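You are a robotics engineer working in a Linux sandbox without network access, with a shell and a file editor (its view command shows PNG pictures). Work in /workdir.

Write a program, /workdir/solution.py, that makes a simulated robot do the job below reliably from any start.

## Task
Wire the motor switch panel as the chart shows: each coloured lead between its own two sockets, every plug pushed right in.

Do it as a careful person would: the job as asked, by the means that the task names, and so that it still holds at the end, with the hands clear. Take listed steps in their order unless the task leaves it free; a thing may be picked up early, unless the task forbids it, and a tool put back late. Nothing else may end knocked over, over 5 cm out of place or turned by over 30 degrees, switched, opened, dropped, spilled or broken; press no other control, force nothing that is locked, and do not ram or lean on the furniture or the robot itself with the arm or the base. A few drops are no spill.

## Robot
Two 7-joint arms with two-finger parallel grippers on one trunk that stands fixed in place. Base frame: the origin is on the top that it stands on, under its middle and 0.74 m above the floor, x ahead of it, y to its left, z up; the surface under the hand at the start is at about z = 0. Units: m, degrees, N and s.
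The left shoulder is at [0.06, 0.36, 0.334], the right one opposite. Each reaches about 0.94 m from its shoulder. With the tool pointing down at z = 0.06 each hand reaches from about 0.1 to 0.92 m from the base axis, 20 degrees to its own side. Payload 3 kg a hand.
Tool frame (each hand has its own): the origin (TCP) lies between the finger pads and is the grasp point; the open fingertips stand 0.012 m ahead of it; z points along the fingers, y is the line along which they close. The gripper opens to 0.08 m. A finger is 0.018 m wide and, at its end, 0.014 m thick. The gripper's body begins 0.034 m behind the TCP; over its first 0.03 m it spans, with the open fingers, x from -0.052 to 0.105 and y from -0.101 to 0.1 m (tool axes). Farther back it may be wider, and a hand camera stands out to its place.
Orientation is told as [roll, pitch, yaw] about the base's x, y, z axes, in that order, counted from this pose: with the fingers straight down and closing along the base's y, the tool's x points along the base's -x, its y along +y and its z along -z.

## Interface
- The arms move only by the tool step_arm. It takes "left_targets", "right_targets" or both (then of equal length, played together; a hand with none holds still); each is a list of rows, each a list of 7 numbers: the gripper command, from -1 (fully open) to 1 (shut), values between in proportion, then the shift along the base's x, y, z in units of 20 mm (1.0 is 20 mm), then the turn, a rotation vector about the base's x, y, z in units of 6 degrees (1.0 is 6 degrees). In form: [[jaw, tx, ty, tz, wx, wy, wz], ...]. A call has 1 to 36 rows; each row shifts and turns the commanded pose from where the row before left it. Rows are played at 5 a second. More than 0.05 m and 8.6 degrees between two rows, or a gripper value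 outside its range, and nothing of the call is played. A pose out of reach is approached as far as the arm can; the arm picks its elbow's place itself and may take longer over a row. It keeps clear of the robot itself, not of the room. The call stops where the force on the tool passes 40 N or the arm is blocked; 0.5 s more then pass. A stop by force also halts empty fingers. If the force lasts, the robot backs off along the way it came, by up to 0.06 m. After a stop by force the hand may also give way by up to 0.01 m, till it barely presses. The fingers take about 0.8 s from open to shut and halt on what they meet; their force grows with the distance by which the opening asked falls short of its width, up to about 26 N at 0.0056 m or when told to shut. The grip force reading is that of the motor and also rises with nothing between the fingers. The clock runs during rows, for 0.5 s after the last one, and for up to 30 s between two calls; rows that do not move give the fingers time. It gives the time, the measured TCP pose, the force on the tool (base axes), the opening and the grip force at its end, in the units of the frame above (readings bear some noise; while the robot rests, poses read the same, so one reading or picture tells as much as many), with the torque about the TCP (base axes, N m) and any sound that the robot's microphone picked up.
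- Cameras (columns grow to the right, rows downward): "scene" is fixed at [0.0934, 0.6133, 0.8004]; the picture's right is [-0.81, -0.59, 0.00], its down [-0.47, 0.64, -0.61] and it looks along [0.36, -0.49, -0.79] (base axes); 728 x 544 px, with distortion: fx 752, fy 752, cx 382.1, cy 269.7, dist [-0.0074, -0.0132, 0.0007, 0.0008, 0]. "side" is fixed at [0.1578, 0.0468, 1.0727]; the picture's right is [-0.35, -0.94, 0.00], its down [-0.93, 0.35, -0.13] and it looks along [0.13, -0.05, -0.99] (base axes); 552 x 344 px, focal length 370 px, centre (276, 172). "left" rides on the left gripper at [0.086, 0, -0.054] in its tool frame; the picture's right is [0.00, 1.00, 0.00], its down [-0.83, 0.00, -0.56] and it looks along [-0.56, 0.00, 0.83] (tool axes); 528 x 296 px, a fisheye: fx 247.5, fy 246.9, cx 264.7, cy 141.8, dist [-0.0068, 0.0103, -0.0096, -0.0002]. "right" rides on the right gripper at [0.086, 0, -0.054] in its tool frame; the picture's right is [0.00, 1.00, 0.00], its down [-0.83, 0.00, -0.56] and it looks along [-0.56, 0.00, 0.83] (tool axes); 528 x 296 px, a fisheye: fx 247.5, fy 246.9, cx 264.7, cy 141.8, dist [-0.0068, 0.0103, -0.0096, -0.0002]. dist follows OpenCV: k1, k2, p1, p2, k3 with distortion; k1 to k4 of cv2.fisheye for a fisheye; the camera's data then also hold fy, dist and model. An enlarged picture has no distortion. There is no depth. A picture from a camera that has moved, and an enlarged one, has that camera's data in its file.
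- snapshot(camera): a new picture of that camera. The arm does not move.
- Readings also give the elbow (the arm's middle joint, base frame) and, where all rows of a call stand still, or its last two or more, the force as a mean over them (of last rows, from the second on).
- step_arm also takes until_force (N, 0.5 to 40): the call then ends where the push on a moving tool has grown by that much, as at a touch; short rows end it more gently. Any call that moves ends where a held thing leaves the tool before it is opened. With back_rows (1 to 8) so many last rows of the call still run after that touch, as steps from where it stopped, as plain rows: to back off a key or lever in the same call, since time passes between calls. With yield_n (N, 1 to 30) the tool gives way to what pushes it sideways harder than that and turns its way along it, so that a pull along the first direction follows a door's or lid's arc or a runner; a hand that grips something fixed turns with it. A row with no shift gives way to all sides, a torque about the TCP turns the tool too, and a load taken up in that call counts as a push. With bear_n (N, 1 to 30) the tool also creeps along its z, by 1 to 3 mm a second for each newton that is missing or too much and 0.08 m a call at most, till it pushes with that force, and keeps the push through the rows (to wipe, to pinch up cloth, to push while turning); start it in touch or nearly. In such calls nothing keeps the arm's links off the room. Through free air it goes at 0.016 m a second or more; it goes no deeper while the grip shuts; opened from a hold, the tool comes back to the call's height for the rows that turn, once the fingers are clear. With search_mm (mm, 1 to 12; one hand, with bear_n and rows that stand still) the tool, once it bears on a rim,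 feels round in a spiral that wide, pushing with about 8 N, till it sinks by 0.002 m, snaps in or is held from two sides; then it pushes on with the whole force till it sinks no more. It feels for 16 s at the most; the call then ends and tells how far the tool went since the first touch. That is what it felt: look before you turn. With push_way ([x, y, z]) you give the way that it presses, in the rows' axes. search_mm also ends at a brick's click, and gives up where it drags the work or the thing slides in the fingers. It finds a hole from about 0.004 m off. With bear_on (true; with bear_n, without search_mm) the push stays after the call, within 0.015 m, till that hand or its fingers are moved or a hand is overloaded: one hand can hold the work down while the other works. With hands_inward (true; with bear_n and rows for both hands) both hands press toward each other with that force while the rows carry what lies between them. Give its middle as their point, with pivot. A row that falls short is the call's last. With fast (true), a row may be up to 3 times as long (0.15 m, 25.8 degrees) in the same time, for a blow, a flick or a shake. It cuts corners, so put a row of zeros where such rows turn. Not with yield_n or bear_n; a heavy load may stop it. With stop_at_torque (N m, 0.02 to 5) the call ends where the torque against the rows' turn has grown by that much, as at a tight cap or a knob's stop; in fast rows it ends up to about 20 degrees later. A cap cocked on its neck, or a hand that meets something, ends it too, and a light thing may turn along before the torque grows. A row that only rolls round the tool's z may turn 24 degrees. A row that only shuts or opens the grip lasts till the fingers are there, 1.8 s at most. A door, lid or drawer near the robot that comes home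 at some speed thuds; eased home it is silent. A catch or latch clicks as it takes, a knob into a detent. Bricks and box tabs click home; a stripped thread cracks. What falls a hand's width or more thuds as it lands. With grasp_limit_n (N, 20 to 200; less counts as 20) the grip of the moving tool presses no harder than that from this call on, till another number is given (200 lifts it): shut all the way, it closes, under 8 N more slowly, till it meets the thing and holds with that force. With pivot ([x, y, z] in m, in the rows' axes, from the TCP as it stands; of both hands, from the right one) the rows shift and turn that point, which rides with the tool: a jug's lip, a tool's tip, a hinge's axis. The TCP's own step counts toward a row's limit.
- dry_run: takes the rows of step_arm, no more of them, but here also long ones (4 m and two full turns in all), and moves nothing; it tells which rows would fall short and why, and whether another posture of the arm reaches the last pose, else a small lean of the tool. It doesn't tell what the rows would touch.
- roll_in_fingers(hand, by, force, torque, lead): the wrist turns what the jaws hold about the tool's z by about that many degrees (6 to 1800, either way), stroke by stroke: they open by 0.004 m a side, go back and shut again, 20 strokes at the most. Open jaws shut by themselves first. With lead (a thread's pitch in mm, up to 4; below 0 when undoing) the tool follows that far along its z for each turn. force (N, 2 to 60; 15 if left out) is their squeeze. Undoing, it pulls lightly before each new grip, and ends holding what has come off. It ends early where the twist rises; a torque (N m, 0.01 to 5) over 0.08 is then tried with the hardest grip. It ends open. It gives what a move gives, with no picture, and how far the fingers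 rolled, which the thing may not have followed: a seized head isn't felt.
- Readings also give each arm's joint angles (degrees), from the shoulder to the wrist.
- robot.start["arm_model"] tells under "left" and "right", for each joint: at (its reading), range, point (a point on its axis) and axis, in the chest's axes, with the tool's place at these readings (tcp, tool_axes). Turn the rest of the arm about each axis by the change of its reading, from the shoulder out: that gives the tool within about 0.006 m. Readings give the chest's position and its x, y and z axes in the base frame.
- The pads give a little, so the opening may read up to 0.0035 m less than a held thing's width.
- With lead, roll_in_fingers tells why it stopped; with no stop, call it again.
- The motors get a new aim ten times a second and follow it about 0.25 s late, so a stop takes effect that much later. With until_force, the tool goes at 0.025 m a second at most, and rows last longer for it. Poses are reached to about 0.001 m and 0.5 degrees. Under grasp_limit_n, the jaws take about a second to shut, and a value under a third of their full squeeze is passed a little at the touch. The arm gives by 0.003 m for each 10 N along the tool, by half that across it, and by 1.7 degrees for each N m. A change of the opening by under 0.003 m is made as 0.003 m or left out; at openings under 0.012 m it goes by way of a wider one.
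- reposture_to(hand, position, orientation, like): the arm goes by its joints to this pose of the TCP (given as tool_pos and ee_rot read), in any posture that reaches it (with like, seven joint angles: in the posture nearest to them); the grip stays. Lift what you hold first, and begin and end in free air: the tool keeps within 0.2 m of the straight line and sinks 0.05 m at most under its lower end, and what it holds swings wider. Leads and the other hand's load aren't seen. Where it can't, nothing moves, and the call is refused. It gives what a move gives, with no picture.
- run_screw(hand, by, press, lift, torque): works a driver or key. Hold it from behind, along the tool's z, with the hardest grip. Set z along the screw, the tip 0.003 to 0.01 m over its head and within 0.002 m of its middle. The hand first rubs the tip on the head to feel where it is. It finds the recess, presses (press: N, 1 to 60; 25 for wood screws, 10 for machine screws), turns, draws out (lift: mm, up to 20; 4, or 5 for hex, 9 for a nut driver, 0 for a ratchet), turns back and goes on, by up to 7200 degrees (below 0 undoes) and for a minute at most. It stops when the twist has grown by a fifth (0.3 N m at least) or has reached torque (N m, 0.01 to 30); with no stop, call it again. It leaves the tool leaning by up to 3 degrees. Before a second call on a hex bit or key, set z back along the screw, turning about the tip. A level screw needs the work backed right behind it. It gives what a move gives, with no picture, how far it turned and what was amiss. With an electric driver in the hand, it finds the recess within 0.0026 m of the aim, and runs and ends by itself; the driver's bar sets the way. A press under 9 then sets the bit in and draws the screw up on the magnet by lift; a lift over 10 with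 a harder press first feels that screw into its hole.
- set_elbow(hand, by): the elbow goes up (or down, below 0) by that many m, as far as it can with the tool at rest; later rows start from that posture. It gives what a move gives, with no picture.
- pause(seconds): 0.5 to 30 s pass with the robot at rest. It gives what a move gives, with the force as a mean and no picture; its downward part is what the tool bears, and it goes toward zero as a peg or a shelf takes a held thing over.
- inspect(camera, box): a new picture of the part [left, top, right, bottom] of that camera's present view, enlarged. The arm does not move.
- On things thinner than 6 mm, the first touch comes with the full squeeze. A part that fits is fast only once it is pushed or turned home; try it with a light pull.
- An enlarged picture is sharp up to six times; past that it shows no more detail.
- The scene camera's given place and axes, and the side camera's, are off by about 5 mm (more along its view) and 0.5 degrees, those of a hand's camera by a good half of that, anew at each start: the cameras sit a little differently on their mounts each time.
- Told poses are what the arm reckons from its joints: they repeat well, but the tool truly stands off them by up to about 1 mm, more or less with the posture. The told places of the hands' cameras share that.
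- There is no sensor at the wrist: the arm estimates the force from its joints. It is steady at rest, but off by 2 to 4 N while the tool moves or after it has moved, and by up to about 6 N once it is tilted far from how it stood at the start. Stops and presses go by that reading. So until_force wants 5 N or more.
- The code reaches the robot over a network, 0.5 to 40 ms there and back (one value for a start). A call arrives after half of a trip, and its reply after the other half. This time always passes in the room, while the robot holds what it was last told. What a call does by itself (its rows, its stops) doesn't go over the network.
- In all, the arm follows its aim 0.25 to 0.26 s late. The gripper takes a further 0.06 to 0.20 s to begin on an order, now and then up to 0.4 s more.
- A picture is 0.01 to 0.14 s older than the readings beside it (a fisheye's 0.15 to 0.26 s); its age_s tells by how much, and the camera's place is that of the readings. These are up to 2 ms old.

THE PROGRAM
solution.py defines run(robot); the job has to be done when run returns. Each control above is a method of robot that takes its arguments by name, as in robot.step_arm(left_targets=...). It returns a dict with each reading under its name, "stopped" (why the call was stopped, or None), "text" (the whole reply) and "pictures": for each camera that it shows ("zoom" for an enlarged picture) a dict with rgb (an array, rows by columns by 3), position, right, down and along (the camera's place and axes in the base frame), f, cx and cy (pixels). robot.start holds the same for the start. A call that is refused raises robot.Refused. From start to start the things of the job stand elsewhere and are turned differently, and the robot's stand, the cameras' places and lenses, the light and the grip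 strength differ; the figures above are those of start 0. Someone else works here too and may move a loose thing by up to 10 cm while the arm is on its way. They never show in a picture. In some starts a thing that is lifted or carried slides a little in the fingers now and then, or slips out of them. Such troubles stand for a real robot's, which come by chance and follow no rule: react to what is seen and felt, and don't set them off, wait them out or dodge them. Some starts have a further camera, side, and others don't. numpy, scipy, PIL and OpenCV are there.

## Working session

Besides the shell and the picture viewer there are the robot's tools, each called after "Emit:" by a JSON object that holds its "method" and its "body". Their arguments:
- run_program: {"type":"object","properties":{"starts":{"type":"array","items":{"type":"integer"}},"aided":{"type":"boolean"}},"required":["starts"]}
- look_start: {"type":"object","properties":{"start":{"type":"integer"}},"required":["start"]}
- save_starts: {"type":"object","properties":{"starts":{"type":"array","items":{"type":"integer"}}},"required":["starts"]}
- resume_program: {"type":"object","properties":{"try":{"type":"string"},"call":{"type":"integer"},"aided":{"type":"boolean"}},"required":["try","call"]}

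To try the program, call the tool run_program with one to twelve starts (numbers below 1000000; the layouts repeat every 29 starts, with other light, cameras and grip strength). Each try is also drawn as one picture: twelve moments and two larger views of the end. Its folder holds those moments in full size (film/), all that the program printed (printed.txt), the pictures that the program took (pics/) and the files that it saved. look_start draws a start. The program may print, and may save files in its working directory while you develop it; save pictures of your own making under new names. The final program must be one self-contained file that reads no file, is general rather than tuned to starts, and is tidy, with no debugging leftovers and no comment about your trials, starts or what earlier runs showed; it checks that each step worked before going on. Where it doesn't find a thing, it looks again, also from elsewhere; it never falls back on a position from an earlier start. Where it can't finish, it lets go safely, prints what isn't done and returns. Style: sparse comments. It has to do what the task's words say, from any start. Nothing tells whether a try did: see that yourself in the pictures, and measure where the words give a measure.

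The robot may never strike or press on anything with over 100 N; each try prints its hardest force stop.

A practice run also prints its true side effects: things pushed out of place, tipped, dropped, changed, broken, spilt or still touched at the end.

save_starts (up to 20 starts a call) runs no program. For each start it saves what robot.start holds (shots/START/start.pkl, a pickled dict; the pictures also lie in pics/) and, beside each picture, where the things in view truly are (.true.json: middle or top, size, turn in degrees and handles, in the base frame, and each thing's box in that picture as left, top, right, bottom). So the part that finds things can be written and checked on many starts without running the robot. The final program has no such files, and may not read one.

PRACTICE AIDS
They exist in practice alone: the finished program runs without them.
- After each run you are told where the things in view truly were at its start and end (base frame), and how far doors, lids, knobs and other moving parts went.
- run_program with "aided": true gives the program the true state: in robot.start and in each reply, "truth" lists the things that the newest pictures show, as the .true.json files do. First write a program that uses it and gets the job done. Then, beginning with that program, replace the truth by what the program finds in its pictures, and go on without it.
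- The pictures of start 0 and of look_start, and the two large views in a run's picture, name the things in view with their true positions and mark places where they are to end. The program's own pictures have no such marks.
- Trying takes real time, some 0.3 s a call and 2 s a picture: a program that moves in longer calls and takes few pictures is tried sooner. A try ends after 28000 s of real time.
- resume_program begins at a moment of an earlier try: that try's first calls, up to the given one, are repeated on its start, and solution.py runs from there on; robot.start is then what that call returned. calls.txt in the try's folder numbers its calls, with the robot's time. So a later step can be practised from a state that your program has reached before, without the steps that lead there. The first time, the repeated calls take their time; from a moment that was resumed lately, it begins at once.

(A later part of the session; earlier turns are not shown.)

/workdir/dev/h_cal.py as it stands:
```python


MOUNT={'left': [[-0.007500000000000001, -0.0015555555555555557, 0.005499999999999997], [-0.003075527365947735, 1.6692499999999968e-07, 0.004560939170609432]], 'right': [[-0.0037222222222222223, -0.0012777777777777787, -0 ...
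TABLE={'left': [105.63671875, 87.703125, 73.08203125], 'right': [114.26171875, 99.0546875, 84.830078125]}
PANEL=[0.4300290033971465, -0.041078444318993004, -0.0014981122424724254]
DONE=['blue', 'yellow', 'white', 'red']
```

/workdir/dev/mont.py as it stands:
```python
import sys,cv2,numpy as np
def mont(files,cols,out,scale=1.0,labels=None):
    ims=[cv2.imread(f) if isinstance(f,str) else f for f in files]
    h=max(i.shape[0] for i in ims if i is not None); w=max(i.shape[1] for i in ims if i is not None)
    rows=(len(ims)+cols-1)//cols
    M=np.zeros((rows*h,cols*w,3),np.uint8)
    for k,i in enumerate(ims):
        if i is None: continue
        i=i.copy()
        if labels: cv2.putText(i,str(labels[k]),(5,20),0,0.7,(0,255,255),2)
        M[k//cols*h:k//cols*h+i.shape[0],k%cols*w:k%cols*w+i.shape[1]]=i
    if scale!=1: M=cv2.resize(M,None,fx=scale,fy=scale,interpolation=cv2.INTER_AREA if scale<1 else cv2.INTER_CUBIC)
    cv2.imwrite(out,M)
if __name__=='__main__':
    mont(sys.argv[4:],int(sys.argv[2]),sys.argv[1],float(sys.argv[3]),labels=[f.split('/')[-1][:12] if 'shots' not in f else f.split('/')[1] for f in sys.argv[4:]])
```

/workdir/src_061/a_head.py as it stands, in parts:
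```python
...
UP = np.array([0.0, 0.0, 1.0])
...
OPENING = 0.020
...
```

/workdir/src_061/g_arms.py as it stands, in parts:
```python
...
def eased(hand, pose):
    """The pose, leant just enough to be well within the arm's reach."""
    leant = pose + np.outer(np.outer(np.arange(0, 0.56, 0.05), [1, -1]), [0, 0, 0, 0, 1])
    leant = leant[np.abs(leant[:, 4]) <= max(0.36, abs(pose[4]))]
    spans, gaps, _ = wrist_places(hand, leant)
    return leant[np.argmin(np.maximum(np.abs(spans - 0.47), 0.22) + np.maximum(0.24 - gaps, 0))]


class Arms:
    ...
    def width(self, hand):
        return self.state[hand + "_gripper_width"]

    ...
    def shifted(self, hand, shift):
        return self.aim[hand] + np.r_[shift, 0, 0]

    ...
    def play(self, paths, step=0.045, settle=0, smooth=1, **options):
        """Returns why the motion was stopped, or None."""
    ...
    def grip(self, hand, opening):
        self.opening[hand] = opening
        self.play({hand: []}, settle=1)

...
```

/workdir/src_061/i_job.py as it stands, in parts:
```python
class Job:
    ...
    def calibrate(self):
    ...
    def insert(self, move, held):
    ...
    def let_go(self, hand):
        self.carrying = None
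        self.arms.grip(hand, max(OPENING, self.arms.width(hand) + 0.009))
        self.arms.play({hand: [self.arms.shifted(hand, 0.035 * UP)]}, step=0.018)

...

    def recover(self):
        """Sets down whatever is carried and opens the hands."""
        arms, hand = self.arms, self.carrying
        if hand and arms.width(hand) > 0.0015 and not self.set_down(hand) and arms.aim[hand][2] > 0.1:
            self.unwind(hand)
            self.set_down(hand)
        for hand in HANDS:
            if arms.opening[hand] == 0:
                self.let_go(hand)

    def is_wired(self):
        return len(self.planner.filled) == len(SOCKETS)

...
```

View /workdir/tmp/a.png

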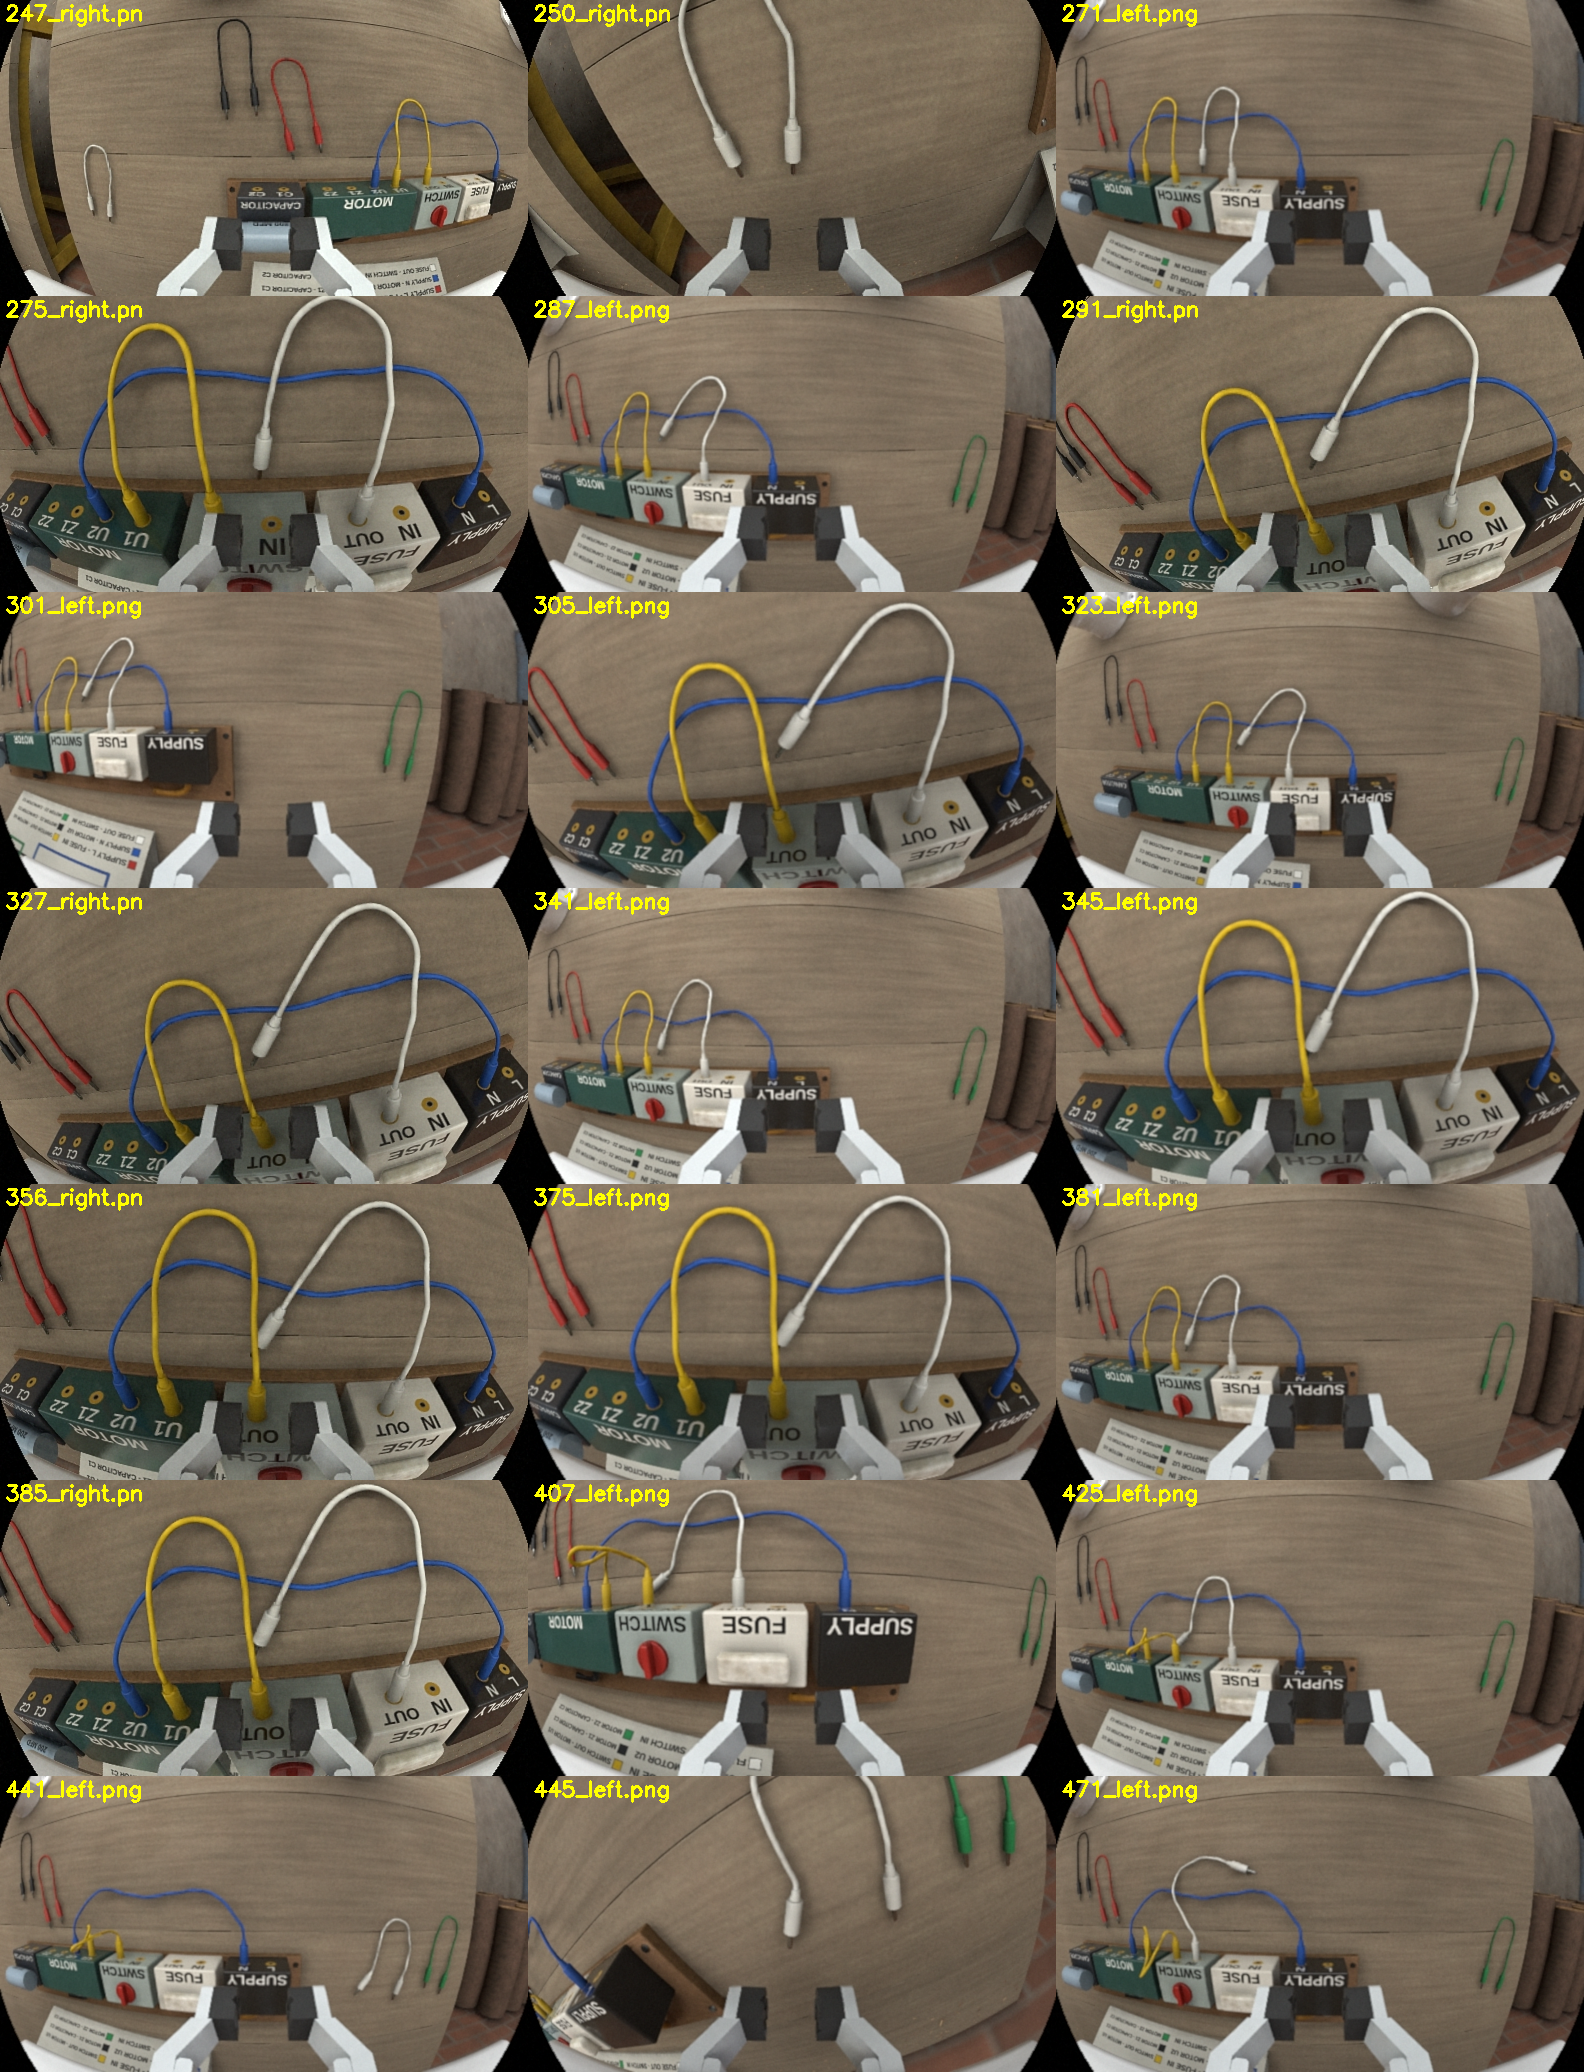

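```bash
cd /workdir && cat dev/build.sh dev/final.sh dev/shim.py dev/mkcal.py dev/h_shake.py dev/h_stuck2.py dev/calls.py; cat src/a_head.py
```

```text
#!/bin/bash
cd /workdir; cat src/*.py dev/shim.py $@ > solution.py; python3 -c "import ast;ast.parse(open('solution.py').read())" && wc -l solution.py
#!/bin/bash
# final file: src without NOTE lines
cd /workdir
cat src/*.py | grep -v '^ *NOTE(' > solution.py
python3 - <<'P'
import ast,re
s=open('/workdir/solution.py').read()
t=ast.parse(s)
print(len(s.splitlines()),'lines; longest',max(map(len,s.splitlines())))
names=[n.name for n in ast.walk(t) if isinstance(n,(ast.FunctionDef,ast.ClassDef))]
for n in t.body:
    if isinstance(n,ast.Assign):
        names+=[x.id for tg in n.targets for x in ast.walk(tg) if isinstance(x,ast.Name)]
    if isinstance(n,(ast.Import,ast.ImportFrom)):
        names+=[a.asname or a.name for a in n.names]
print('unused:',[n for n in names if len(re.findall(r'\b'+n+r'\b',s))<2 and n not in('run','__init__')])
print('NOTE' in s, 'open(' in s, 'truth' in s)
P


# ---- dev shim
import pickle as _pk, time as _tm, traceback as _tb
_LOG=[]
def NOTE(_t,**k): _LOG.append(("note",_t,k))
class _Proxy:
    def __init__(s,r): s._r=r; s.start=r.start; s.Refused=r.Refused; s.n=0; s.t=0
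    def __getattr__(s,name):
        f=getattr(s._r,name)
        def g(**k):
            r=f(**k); s.n+=1; d=dict(r); d['n']=s.n
            if 'pictures' in d:
                d['pictures']={c:{**{a:b for a,b in p.items() if a!='rgb'},'jpg':cv2.imencode('.jpg',p['rgb'],[cv2.IMWRITE_JPEG_QUALITY,97])[1]} for c,p in d['pictures'].items()}
            _LOG.append((name,k,d)); return r
        return g
_run=run
_init=Job.__init__
def _keep(s,r): _init(s,r); globals()['_JOB']=s
Job.__init__=_keep
def run(robot):
    try: _run(_Proxy(robot))
    except Exception: print(_tb.format_exc()[-1500:])
    j=_JOB; _LOG.append(('job',0,dict(mount=j.arms.mount,panel=j.panel and (*j.panel.origin[:2],j.panel.yaw),table=j.table,filled=j.planner and j.planner.filled,wiring=j.planner and j.planner.wiring)))
    _pk.dump(_LOG,open('log.pkl','wb'))
# usage: mkcal.py run colours... : calibration of a try without log, from its pictures
exec(open('/workdir/dev/ld.py').read())
import json,os
d=f'/workdir/runs/{sys.argv[1]}/pics/'; names=sorted(n[:-4] for n in os.listdir(d) if n.endswith('.png') and n[:3]!='000')
def pic(n): p=json.load(open(d+n+'.json')); p['rgb']=cv2.imread(d+n+'.png')[...,::-1]; return p
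def frame(p):
    cam=np.array([p['right'],p['down'],p['along']]).T; R=cam@np.linalg.inv(np.array([[0,1,0],[-0.829,0,-0.559],[-0.559,0,0.829]]).T)
    return np.array(p['position'])-R@[0.086,0,-0.054],R
M={};T={}
for n in names[:2]:
    p=pic(n); h=n[4:]; *e,q=mount_error(View(p),*frame(p)); M[h]=np.array(e); T[h]=table_colour(View(p)).tolist()
P=find_panel([View(pic(n),*M[n[4:]]@frame(pic(n))[1].T) for n in names[2:4]])
print(f"\n\nMOUNT={ {h:v.tolist() for h,v in M.items()} }\nTABLE={T}\nPANEL={[float(v) for v in (*P.origin[:2],P.yaw)]}\nDONE={sys.argv[2:]}")


def _cal(s):
    s.arms.mount={h:np.array(v) for h,v in MOUNT.items()}; s.table={h:np.float32(v) for h,v in TABLE.items()}
    s.panel=Panel(*PANEL); s.planner=Planner(s.panel,{'red': [0, 2], 'blue': [1, 7], 'white': [3, 4], 'yellow': [5, 6], 'black': [8, 10], 'green': [9, 11]})
    s.planner.filled={k:c for c in DONE for k in s.planner.wiring[c]}
    s.arms.opening=dict.fromkeys(HANDS,OPENING)
Job.calibrate=_cal; Job.locate_panel=Job.locate_chart=lambda s:None
_adv=Job.advance
def _first(s,failures):
    Job.advance=_adv; raise Trouble('(resumed)')
Job.advance=_first

def _show(name,k,r):
    h='right'
    rows=k.get(h+'_targets'); tot=np.round(np.sum(rows,0)[1:]*[20,20,20,6,6,6]) if rows else k
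    t=r['text']; extra=[l for l in t.splitlines() if 'reach' in l or 'short' in l]
    print(name,rows and len(rows),tot,'->',r.get(h+'_tool_pos'),r.get(h+'_ee_rot'),r.get(h+'_joint angles'),r.get('right_elbow'),'|',r.get('stopped'),' '.join(extra)[:330])
class _Loud:
    def __init__(s,r): s._r=r; s.start=r.start; s.Refused=r.Refused
    def __getattr__(s,name):
        f=getattr(s._r,name)
        def g(**k):
            try: r=f(**k)
            except s.Refused as e: print(name,'refused',str(e)[:300]); raise
            _show(name,k,r); return r
        return g
def run(robot):
    s=robot.start; print(s['right_tool_pos'],s['right_ee_rot'],s['right_joint angles'],s['right_gripper_width'],s['left_tool_pos'],s['right_elbow'])
    job=Job(_Loud(robot)); job.panel=Panel(0.43,-0.141,0); job.arms.opening=dict.fromkeys(HANDS,OPENING)
    arms=job.arms; a=arms.aim['right']
    for d in ([0,0,.1,0,0],[.05,0,.1,0,0],[.1,0,.1,0,0],[.05,0,.05,0,0],[0,.1,.1,0,0],[0,-.1,.1,0,0],[0,0,.1,-.5,0],[0,0,.1,.5,0],[0,0,.1,0,-.3],[0,0,.1,0,.3],[0,0,0,-.5,0],[0,0,0,.5,0],[0,0,0,0,-.3],[0,0,0,0,.3]):
        print(d, end=' '); arms.can_reach({'right':[a+np.array(d)]})
    arms.order(arms.robot.set_elbow,hand='right',by=0.1)
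    arms.take_up('right'); a=arms.aim['right']
    for d in ([0,0,.1,0,0],[.05,0,.1,0,0]):
        print(d, end=' '); arms.can_reach({'right':[a+np.array(d)]})
    arms.reposture('right', np.array([0.36, -0.3, 0.35, 0.0, 0.0]))
# usage: calls.py run a b : calls with numbers a..b
exec(open('/workdir/dev/ld.py').read())
G=Log(sys.argv[1]); a,b=int(sys.argv[2]),int(sys.argv[3]); full=len(sys.argv)>4
for name,k,d in G.L:
    if name in('note','job') or not a<=d['n']<=b: continue
    if name=='step_arm':
        for h in HANDS:
            if h+'_targets' in k:
                r=np.array(k[h+'_targets']); o={x:y for x,y in k.items() if 'targets' not in x}
                print('#',d['n'],h,len(r),'rows',(r[:,1:4].sum(0)*20).round(1),o,'->',G.uvz(d[h+'_tool_pos']),d[h+'_ee_rot'],'F',d[h+'_force'],'w',d[h+'_gripper_width'],d.get('heard'),'|',str(d['stopped'])[:160])
                if full: print('      q',d[h+'_joint angles'],'T',d[h+'_ft_torque'])
        if 'reach' in d['text']: print('     TEXT',[l for l in d['text'].split('\n') if 'reach' in l])
    else: print('#',d['n'],name,d['text'][:200].replace('\n',' ') if name in('dry_run',) else '')
"""Wires the motor switch panel: reads the chart, then plugs in one lead after another."""
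from collections import Counter, namedtuple
from itertools import combinations, product

import cv2
import numpy as np
from scipy import ndimage
from scipy.spatial.transform import Rotation

SIDES = {"left": 1, "right": -1}
HANDS = tuple(SIDES)
COLOURS = ("red", "blue", "white", "yellow", "black", "green")
UP = np.array([0.0, 0.0, 1.0])

# Sockets from left to right, measured along the panel from its middle.
SOCKETS = np.array([261, 223, 159, 121, 57, 19, -45, -83, -121, -159, -223, -261]) / 1000
SOCKET_Z, RING = 0.050, 0.0075
PANEL_HALF = 0.315
PANEL_DEPTH = 0.11

# A plug along its axis, from its middle: pin tip, barrel front and rear.
TIP, FRONT, REAR = 0.026, 0.010, -0.018
BARREL = 0.006
LEG_GAP = 0.066

OPENING = 0.020
GRIP_AT, GRIP_Z = -0.009, 0.0132
CARRY_Z = 0.335
SHOULDER = np.array([0.06, 0.36, 0.334])
UPPER_ARM, FOREARM = 0.327, 0.393
CALL_ROWS = 36
STIFFNESS = 2100
EASY_POSTURE = [0, -20, 0, 145, 0, 75, 0]
STANDOFF = 0.010
HELD_BOX = [200, 206, 328, 286]


class Trouble(Exception):
    """A step did not work out; the job goes on from a fresh look."""


def first(pair):
    return pair[0]


def other(hand):
    return HANDS[1 - HANDS.index(hand)]


def unit(angle):
    return np.array([np.cos(angle), np.sin(angle), 0.0])


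def wrap(angle):
    return (angle + np.pi) % (2 * np.pi) - np.pi


def attitude(yaw=0.0, pitch=0.0, roll=0.0):
    """Tool axes as columns. A pitch below zero points the fingers forward."""
    return Rotation.from_euler("xyz", [roll, pitch, yaw]).as_matrix() @ np.diag([-1.0, 1.0, -1.0])


def lattice(*axes):
    return np.stack(np.meshgrid(*axes, indexing="ij"), -1)


def search(score, centre, span, steps, rounds=3):
    """Coarse-to-fine grid search for the best score; returns the parameters and that score."""
    centre, span, steps = np.array(centre, float), np.array(span, float), np.array(steps)
    for _ in range(rounds):
        grid = lattice(*[np.linspace(c - s, c + s, n) for c, s, n in zip(centre, span, steps)])
        grid = grid.reshape(-1, len(centre))
        values = np.concatenate([score(grid[i:i + 2000]) for i in range(0, len(grid), 2000)])
        centre = grid[values.argmax()]
        span = 2 * span / np.maximum(steps - 1, 1)
        steps = np.minimum(steps, 7)
    return centre, values.max()


class View:
    """A picture with its camera."""

    def __init__(self, picture, shift=0.0, turn=(0.0, 0.0, 0.0)):
        self.rgb = picture["rgb"].astype(np.float32)
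        self.origin = np.array(picture["position"], float) + shift
        self.axes = Rotation.from_rotvec(turn).apply([picture["right"], picture["down"], picture["along"]])
        self.focal = np.array([picture["f"], picture.get("fy", picture["f"])], float)
        self.centre = np.array([picture["cx"], picture["cy"]], float)
        self.fisheye = picture["dist"] if picture.get("model") == "fisheye" else None

    def project(self, points):
        q = ((points - self.origin) @ self.axes.T).astype(np.float32)
        if self.fisheye is None:
            scale = 1 / np.maximum(q[..., 2], 1e-4)
        else:
            radius = np.hypot(q[..., 0], q[..., 1]) + 1e-9
            angle = np.minimum(np.arctan2(radius, q[..., 2]), 1.3)
            scale = angle * (1 + angle ** 2 * np.polyval(self.fisheye[::-1], angle ** 2)) / radius
        return q[..., :2] * scale[..., None] * self.focal + self.centre

    def sample(self, image, points, outside=0.0):
        """Values of an image of this view at points in space."""
        uv = self.project(points).astype(np.float32)
        flat = uv.reshape(-1, 2)
        padded = np.resize(flat, (len(flat) // 1000 + 1, 1000, 2))
        values = cv2.remap(image, padded, None, cv2.INTER_LINEAR, borderValue=(outside,) * 4)
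        return values.reshape(-1, *image.shape[2:])[:len(flat)].reshape(*uv.shape[:-1], *image.shape[2:])


def box_round(view, point):
    """The part of a picture that is enlarged to look at a point."""
    corner = np.clip(view.project(point) - [48, 30], 0, np.array(view.rgb.shape[1::-1]) - [96, 72])
    return np.r_[corner, corner + [96, 72]].astype(int).tolist()
```

```bash
cd /workdir && python3 dev/mkcal.py 063_start687026 blue yellow > dev/h_cal.py && cat dev/h_cal.py && cat > dev/h_snag.py <<'E'


def _show(r,h='right'):
    print(r['time_s'],r[h+'_tool_pos'],r[h+'_ee_rot'],'F',r[h+'_force'],'T',r[h+'_ft_torque'],'w',r[h+'_gripper_width'],'g',r[h+'_gripper_force'],r.get('heard'),'|',str(r.get('stopped'))[:150])
def run(robot):
    _show(robot.start)
    job=Job(robot); job.calibrate(); arms=job.arms; h='right'
    def pics():
        robot.inspect(camera='scene',box=[380,130,640,330]); robot.snapshot(camera=h); robot.inspect(camera=h,box=[165,176,365,296])
    pics()
    arms.grip(h,max(OPENING,arms.width(h)+0.009)); _show(arms.state); pics()
    for i in range(5):
        s=arms.play({h:[arms.shifted(h,0.02*UP)]},step=0.005,until_force=12); _show(arms.state); pics()
        if s: break
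E
bash dev/build.sh dev/h_cal.py dev/h_shake.py dev/h_snag.py
```

```text
MOUNT={'left': [[-0.0023333333333333335, 0.0008888888888888898, 0.0013333333333333342], [-0.001118218215123805, 1.1886000000000023e-07, 0.0016583150274376284]], 'right': [[0.0008888888888888881, -0.0005555555555555556, 0.002333333333333332], [0.0019568484045364614, -1.0447500000000109e-07, -0.002902059387049599]]}
TABLE={'left': [120.8984375, 106.0751953125, 88.759765625], 'right': [122.8916015625, 108.662109375, 88.5]}
PANEL=[0.4302405292232501, -0.040331287356040295, 0.008118542980498786]
DONE=['blue', 'yellow']
1539 solution.py
```

Emit:
{"method": "resume_program", "body": {"try": "063_start687026", "call": 347}}

```text
start 687026: the program ran to its end; ended at 527 s after 19 calls; force stops 0; side effects: rail yellow lead is still touched; picture: runs/064_start687026/film.png
truly, at the start (base frame, m): yellow link lead middle [0.249, 0.244, 0.003]; yellow plug middle [0.334, 0.249, 0.006], turned -102.0 degrees; yellow plug middle [0.324, 0.204, 0.006], turned -102.0 degrees; green link lead middle [0.249, 0.019, 0.006]; green plug middle [0.335, 0.007, 0.006], turned -110.0 degrees; green plug middle [0.318, -0.025, 0.006], turned -105.0 degrees; blue link lead middle [0.27, -0.051, 0.003]; blue plug middle [0.366, 0.063, 0.006], turned -86.0 degrees; blue plug middle [0.379, -0.152, 0.006], turned -86.0 degrees; red link lead middle [0.287, -0.251, 0.003]; red plug middle [0.361, -0.208, 0.006], turned -76.0 degrees; red plug middle [0.372, -0.253, 0.006], turned -76.0 degrees; black link lead middle [0.224, -0.34, 0.003]; black plug middle [0.304, -0.308, 0.006], turned -83.0 degrees; black plug middle [0.309, -0.353, 0.006], turned -83.0 degrees; white link lead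 middle [0.375, 0.331, 0.003]
truly, at the end (base frame, m): yellow link lead middle [0.358, -0.052, 0.056]; yellow plug middle [0.419, -0.022, 0.053], turned -87.0 degrees; yellow plug middle [0.42, -0.086, 0.05], turned -90.0 degrees; green link lead middle [0.414, 0.568, 0.003]; green plug middle [0.505, 0.581, 0.006], turned -96.0 degrees; green plug middle [0.486, 0.531, 0.006], turned -93.0 degrees; blue link lead middle [0.346, 0.027, 0.022]; blue plug middle [0.42, 0.182, 0.05], turned -90.0 degrees; blue plug middle [0.42, -0.124, 0.05], turned -90.0 degrees; red link lead middle [0.287, -0.251, 0.003]; red plug middle [0.361, -0.208, 0.006], turned -76.0 degrees; red plug middle [0.372, -0.253, 0.006], turned -76.0 degrees; black link lead middle [0.224, -0.34, 0.003]; black plug middle [0.304, -0.308, 0.006], turned -83.0 degrees; black plug middle [0.309, -0.353, 0.006], turned -83.0 degrees; white link lead middle [0.341, 0.041, 0.021]
520.8 [0.3793, -0.0111, 0.0162] [-0.1, -14.7, 1.8] F [-1.2, -1.3, 0.0] T [0.39, -0.1, -0.3] w 0.0042 g 3.8 None | None
521.8 [0.3792, -0.011, 0.0164] [-0.1, -14.7, 1.8] F [-0.6, -0.2, 0.1] T [0.38, -0.1, -0.28] w 0.0198 g 0.0 None | None
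523.2 [0.3798, -0.0113, 0.0356] [0.0, -14.6, 1.7] F [-0.1, -2.1, -2.3] T [0.22, -0.14, -0.27] w 0.0205 g 0.7 None | None
524.8 [0.381, -0.0111, 0.054] [0.0, -14.6, 1.7] F [3.3, -1.3, -4.4] T [0.13, 0.0, -0.28] w 0.0202 g 0.6 None | None
526.7 [0.381, -0.0124, 0.0657] [0.0, -14.5, 1.8] F [4.3, -3.0, -10.0] T [0.4, -0.07, 0.07] w 0.0202 g 0.3 None | stopped in row 5 (right hand): the force on the tool changed by as much as was asked; the commanded pose now lies on the row's line, as far along as t
```

```bash
cd /workdir && P=runs/064_start687026/pics; ls $P | grep png | tr '\n' ' '; python3 - <<'E'
import sys,os,cv2
sys.path.insert(0,'/workdir/dev')
from mont import mont
P='/workdir/runs/064_start687026/pics/'
n=sorted(f for f in os.listdir(P) if f.endswith('.png') and not f.startswith('000'))[-15:]
ims=[cv2.resize(cv2.imread(P+f),(520,330)) for f in n]
mont(ims,3,'/workdir/tmp/a.png',1,n)
E
```

```text
393_zoom.png 394_right.png 395_zoom.png 397_zoom.png 398_right.png 399_zoom.png 401_zoom.png 402_right.png 403_zoom.png 405_zoom.png 406_right.png 407_zoom.png 409_zoom.png 410_right.png 411_zoom.png 
```

View /workdir/tmp/a.png

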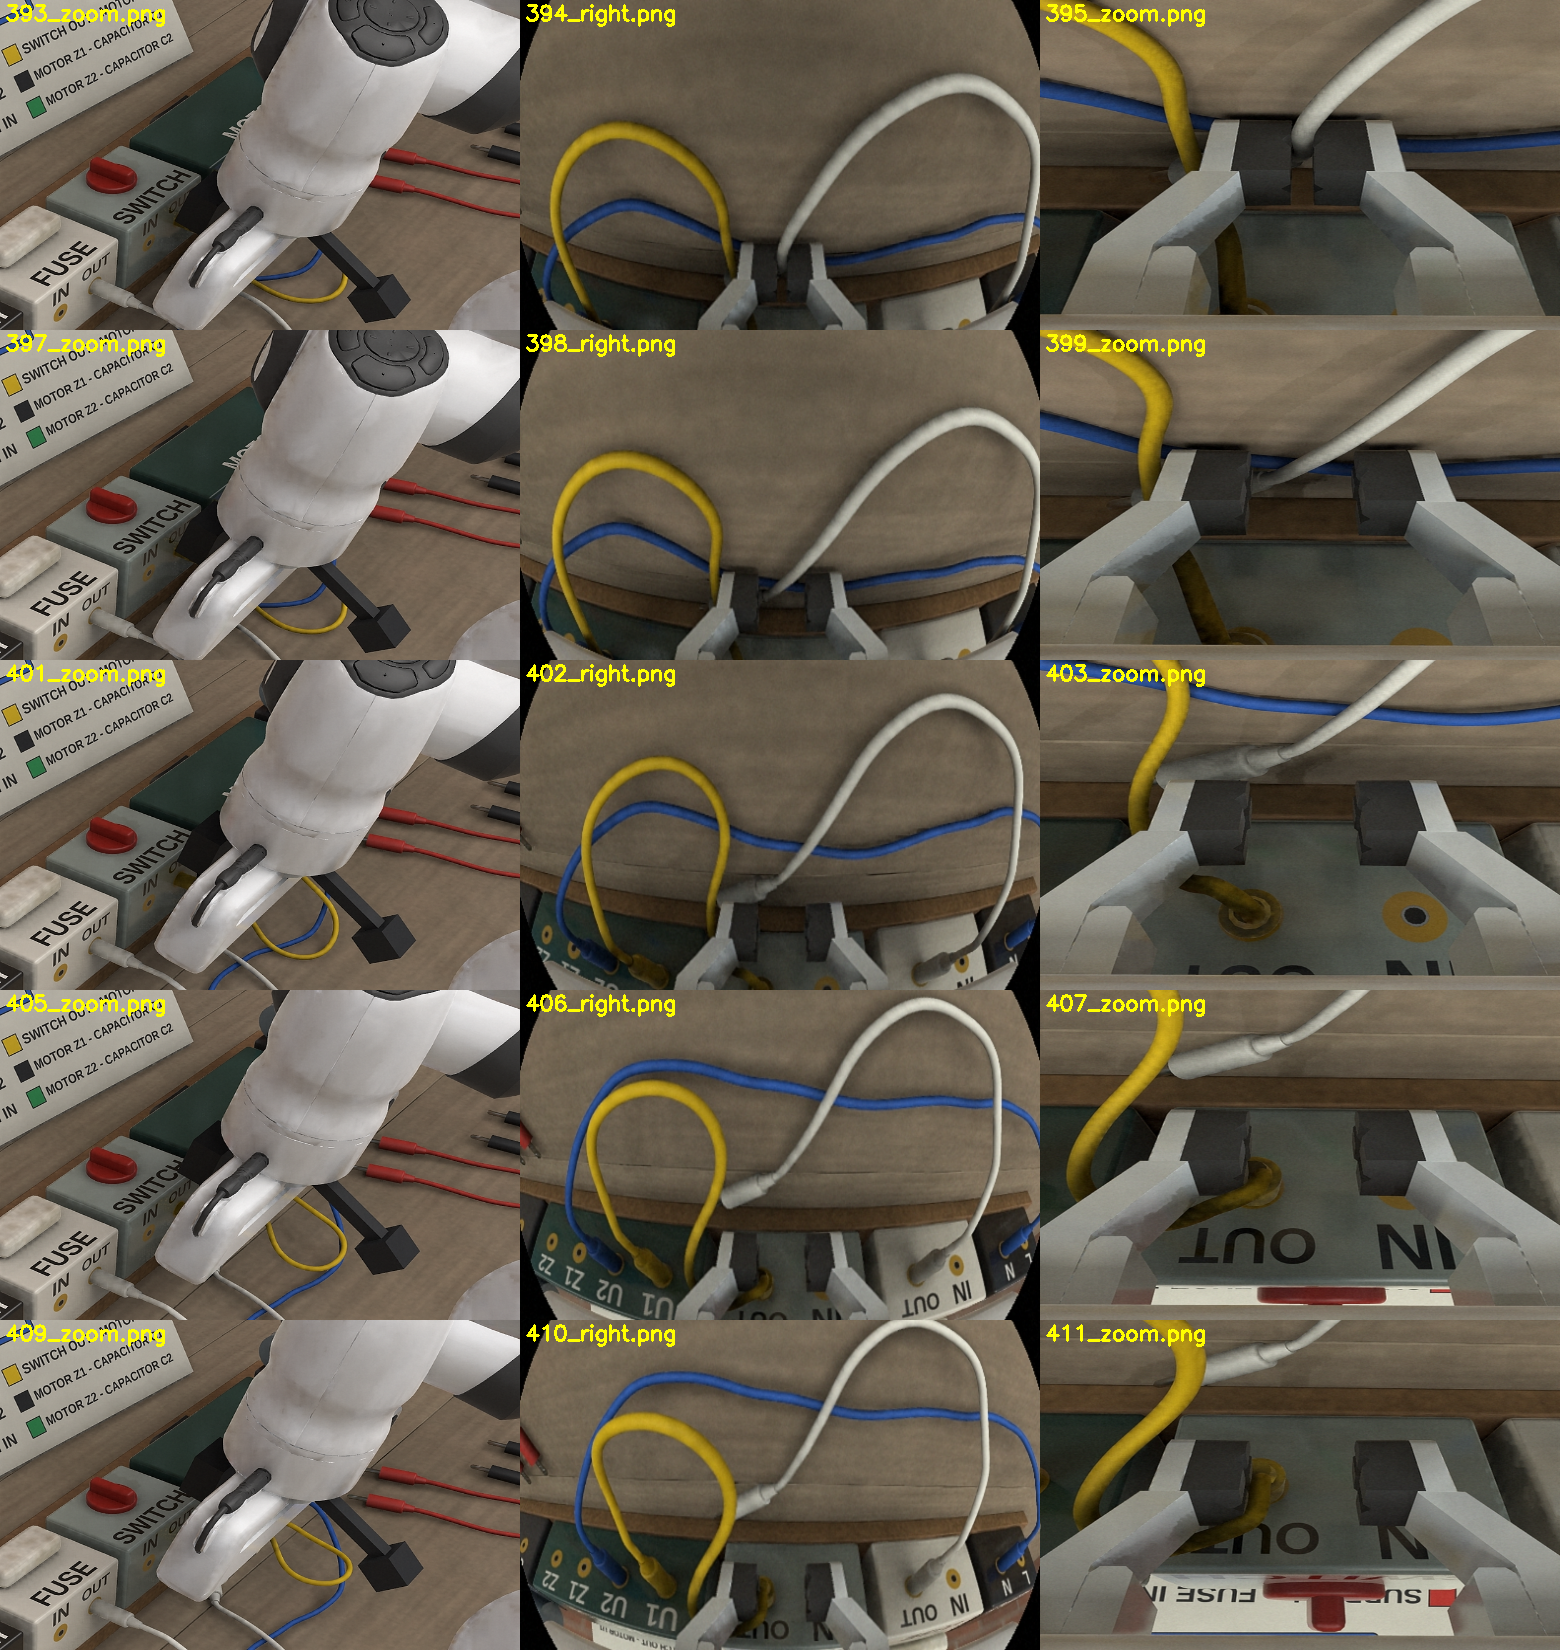

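```bash
cd /workdir && cat > dev/h_snag.py <<'E'


def _show(r,tag='',h='right'):
    print(tag,r['time_s'],r[h+'_tool_pos'],r[h+'_ee_rot'],'F',r[h+'_force'],'w',r[h+'_gripper_width'],r.get('heard'),'|',str(r.get('stopped'))[:40])
def run(robot):
    job=Job(robot); job.calibrate(); arms=job.arms; h='right'
    def pics():
        robot.inspect(camera=h,box=[115,116,415,296])
    def rise(tag):
        s=arms.play({h:[arms.shifted(h,(0.13-arms.aim[h][2])*UP)]},step=0.005,until_force=12); _show(arms.state,tag); pics(); return s
    def shift(d,tag):
        arms.play({h:[arms.shifted(h,np.array(d))]},step=0.005,until_force=12); _show(arms.state,tag)
    arms.grip(h,max(OPENING,arms.width(h)+0.009))
    if not rise('first'): return
    for name,act in STEPS(arms,h,shift):
        shift([0,0,0.045-arms.aim[h][2]],'down')
        act()
        if not rise(name): print('FREE after',name); return
def STEPS(arms,h,shift):
    return [('shut',lambda:arms.grip(h,0.0)),('wide',lambda:arms.grip(h,0.05)),('narrow',lambda:arms.grip(h,0.02)),('back',lambda:shift([-0.04,0,0],'back')),('left',lambda:shift([0,0.03,0],'left'))]
E
bash dev/build.sh dev/h_cal.py dev/h_shake.py dev/h_snag.py
```

```text
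1545 solution.py
```

Emit:
{"method": "resume_program", "body": {"try": "063_start687026", "call": 347}}

```text
start 687026: the program ran to its end; ended at 546 s after 19 calls; force stops 0; side effects: none; picture: runs/065_start687026/film.png
truly, at the start (base frame, m): yellow link lead middle [0.249, 0.244, 0.003]; yellow plug middle [0.334, 0.249, 0.006], turned -102.0 degrees; yellow plug middle [0.324, 0.204, 0.006], turned -102.0 degrees; green link lead middle [0.249, 0.019, 0.006]; green plug middle [0.335, 0.007, 0.006], turned -110.0 degrees; green plug middle [0.318, -0.025, 0.006], turned -105.0 degrees; blue link lead middle [0.27, -0.051, 0.003]; blue plug middle [0.366, 0.063, 0.006], turned -86.0 degrees; blue plug middle [0.379, -0.152, 0.006], turned -86.0 degrees; red link lead middle [0.287, -0.251, 0.003]; red plug middle [0.361, -0.208, 0.006], turned -76.0 degrees; red plug middle [0.372, -0.253, 0.006], turned -76.0 degrees; black link lead middle [0.224, -0.34, 0.003]; black plug middle [0.304, -0.308, 0.006], turned -83.0 degrees; black plug middle [0.309, -0.353, 0.006], turned -83.0 degrees; white link lead middle [0.375, 0.331, 0.003]
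truly, at the end (base frame, m): yellow link lead middle [0.357, -0.054, 0.035]; yellow plug middle [0.419, -0.022, 0.05], turned -91.0 degrees; yellow plug middle [0.42, -0.086, 0.05], turned -90.0 degrees; green link lead middle [0.414, 0.568, 0.003]; green plug middle [0.505, 0.581, 0.006], turned -96.0 degrees; green plug middle [0.486, 0.531, 0.006], turned -93.0 degrees; blue link lead middle [0.346, 0.027, 0.022]; blue plug middle [0.42, 0.182, 0.05], turned -90.0 degrees; blue plug middle [0.42, -0.124, 0.05], turned -90.0 degrees; red link lead middle [0.287, -0.251, 0.003]; red plug middle [0.361, -0.208, 0.006], turned -76.0 degrees; red plug middle [0.372, -0.253, 0.006], turned -76.0 degrees; black link lead middle [0.224, -0.34, 0.003]; black plug middle [0.304, -0.308, 0.006], turned -83.0 degrees; black plug middle [0.309, -0.353, 0.006], turned -83.0 degrees; white link lead middle [0.341, 0.041, 0.022]
first 524.7 [0.3806, -0.012, 0.063] [0.0, -14.6, 1.7] F [3.8, -1.1, -6.6] w 0.0202 None | stopped in row 13 (right hand): the forc
down 526.1 [0.3797, -0.0115, 0.0466] [-0.1, -14.7, 1.7] F [0.6, -2.4, 0.9] w 0.0205 None | None
shut 528.4 [0.3806, -0.0159, 0.0525] [-0.1, -13.8, 1.7] F [2.0, -3.0, -3.8] w 0.0026 None | stopped in row 4 (right hand): the force
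down 529.4 [0.381, -0.0157, 0.0478] [0.0, -14.0, 1.8] F [-0.6, -3.6, 2.4] w 0.0026 None | None
wide 533.0 [0.3808, -0.0135, 0.0659] [0.3, -14.0, 1.7] F [1.3, 3.1, -6.1] w 0.0493 None | stopped in row 7 (right hand): the force
down 534.6 [0.38, -0.0141, 0.0465] [0.1, -14.1, 1.7] F [-0.5, 1.1, 1.4] w 0.0499 None | None
narrow 537.9 [0.3809, -0.0146, 0.0728] [0.2, -14.0, 1.7] F [0.6, -1.5, -5.3] w 0.0198 None | stopped in row 8 (right hand): the force
down 539.7 [0.3804, -0.0147, 0.047] [-0.5, -13.9, 1.8] F [0.3, -0.3, 1.5] w 0.0198 None | None
back 541.8 [0.3413, -0.014, 0.0473] [-0.5, -14.0, 1.8] F [2.4, -1.4, 0.6] w 0.0198 None | None
back 545.9 [0.3404, -0.0144, 0.1317] [-0.5, -13.9, 1.8] F [1.4, -2.0, 0.6] w 0.0198 None | None
FREE after back
```

```bash
cd /workdir && python3 - <<'E'
p='src/i_job.py'; s=open(p).read()
old='''    def recover(self):
        """Sets down whatever is carried and opens the hands."""
'''
new='''    def back_out(self, hand):
        """Feels its way up out of the leads. A cable that drags on the hand is slipped by moving aside lower down."""
        arms, inward = self.arms, self.panel.inward
        for way in (-inward, np.cross(UP, inward), np.cross(inward, UP)):
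            top = eased(hand, arms.shifted(hand, (0.12 - arms.aim[hand][2]) * UP))
            if arms.aim[hand][2] > 0.11 or "force" not in str(arms.play({hand: [top]}, step=0.005, until_force=12)):
                return
            down = -np.clip(arms.aim[hand][2] - 0.025, 0, 0.018) * UP
            arms.play({hand: [arms.shifted(hand, down), arms.shifted(hand, down + 0.04 * way)]},
                      step=0.005, until_force=12)

    def recover(self):
        """Sets down whatever is carried, opens the hands and gets them clear of the leads."""
'''
assert old in s; s=s.replace(old,new)
old='''            if arms.opening[hand] == 0:
                self.let_go(hand)

    def is_wired'''
new='''            if arms.opening[hand] == 0:
                self.let_go(hand)
            self.back_out(hand)

    def is_wired'''
assert old in s; s=s.replace(old,new)
open(p,'w').write(s)
E
cat > dev/h_half.py <<'E'


_cal0=Job.calibrate
def _cal1(s):
    _cal0(s); s.planner.filled[3]='white'; s.arms.opening['right']=0.0
Job.calibrate=_cal1
E
bash dev/build.sh dev/h_cal.py dev/h_shake.py dev/h_half.py
```

```text
1543 solution.py
```

Emit:
{"method": "resume_program", "body": {"try": "063_start687026", "call": 347}}

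```text
start 687026: the program ran to its end; ended at 927 s after 269 calls; force stops 0; side effects: none; picture: runs/066_start687026/film.png
truly, at the start (base frame, m): yellow link lead middle [0.249, 0.244, 0.003]; yellow plug middle [0.334, 0.249, 0.006], turned -102.0 degrees; yellow plug middle [0.324, 0.204, 0.006], turned -102.0 degrees; green link lead middle [0.249, 0.019, 0.006]; green plug middle [0.335, 0.007, 0.006], turned -110.0 degrees; green plug middle [0.318, -0.025, 0.006], turned -105.0 degrees; blue link lead middle [0.27, -0.051, 0.003]; blue plug middle [0.366, 0.063, 0.006], turned -86.0 degrees; blue plug middle [0.379, -0.152, 0.006], turned -86.0 degrees; red link lead middle [0.287, -0.251, 0.003]; red plug middle [0.361, -0.208, 0.006], turned -76.0 degrees; red plug middle [0.372, -0.253, 0.006], turned -76.0 degrees; black link lead middle [0.224, -0.34, 0.003]; black plug middle [0.304, -0.308, 0.006], turned -83.0 degrees; black plug middle [0.309, -0.353, 0.006], turned -83.0 degrees; white link lead middle [0.375, 0.331, 0.003]
truly, at the end (base frame, m): yellow link lead middle [0.354, -0.056, 0.029]; yellow plug middle [0.419, -0.022, 0.05], turned -91.0 degrees; yellow plug middle [0.42, -0.086, 0.05], turned -90.0 degrees; green link lead middle [0.352, -0.249, 0.035]; green plug middle [0.42, -0.302, 0.05], turned -91.0 degrees; green plug middle [0.42, -0.2, 0.05], turned -89.0 degrees; blue link lead middle [0.345, 0.027, 0.023]; blue plug middle [0.42, 0.182, 0.05], turned -90.0 degrees; blue plug middle [0.42, -0.124, 0.05], turned -90.0 degrees; red link lead middle [0.354, 0.167, 0.036]; red plug middle [0.42, 0.118, 0.05], turned -90.0 degrees; red plug middle [0.42, 0.22, 0.05], turned -90.0 degrees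; black link lead middle [0.342, -0.212, 0.035]; black plug middle [0.42, -0.162, 0.05], turned -90.0 degrees; black plug middle [0.42, -0.264, 0.05], turned -89.0 degrees; white link lead middle [0.344, 0.037, 0.035]
Trying again: (resumed)
Trying again: the white plug cannot be lined up with its socket
All six leads are wired and every plug is right in.
```

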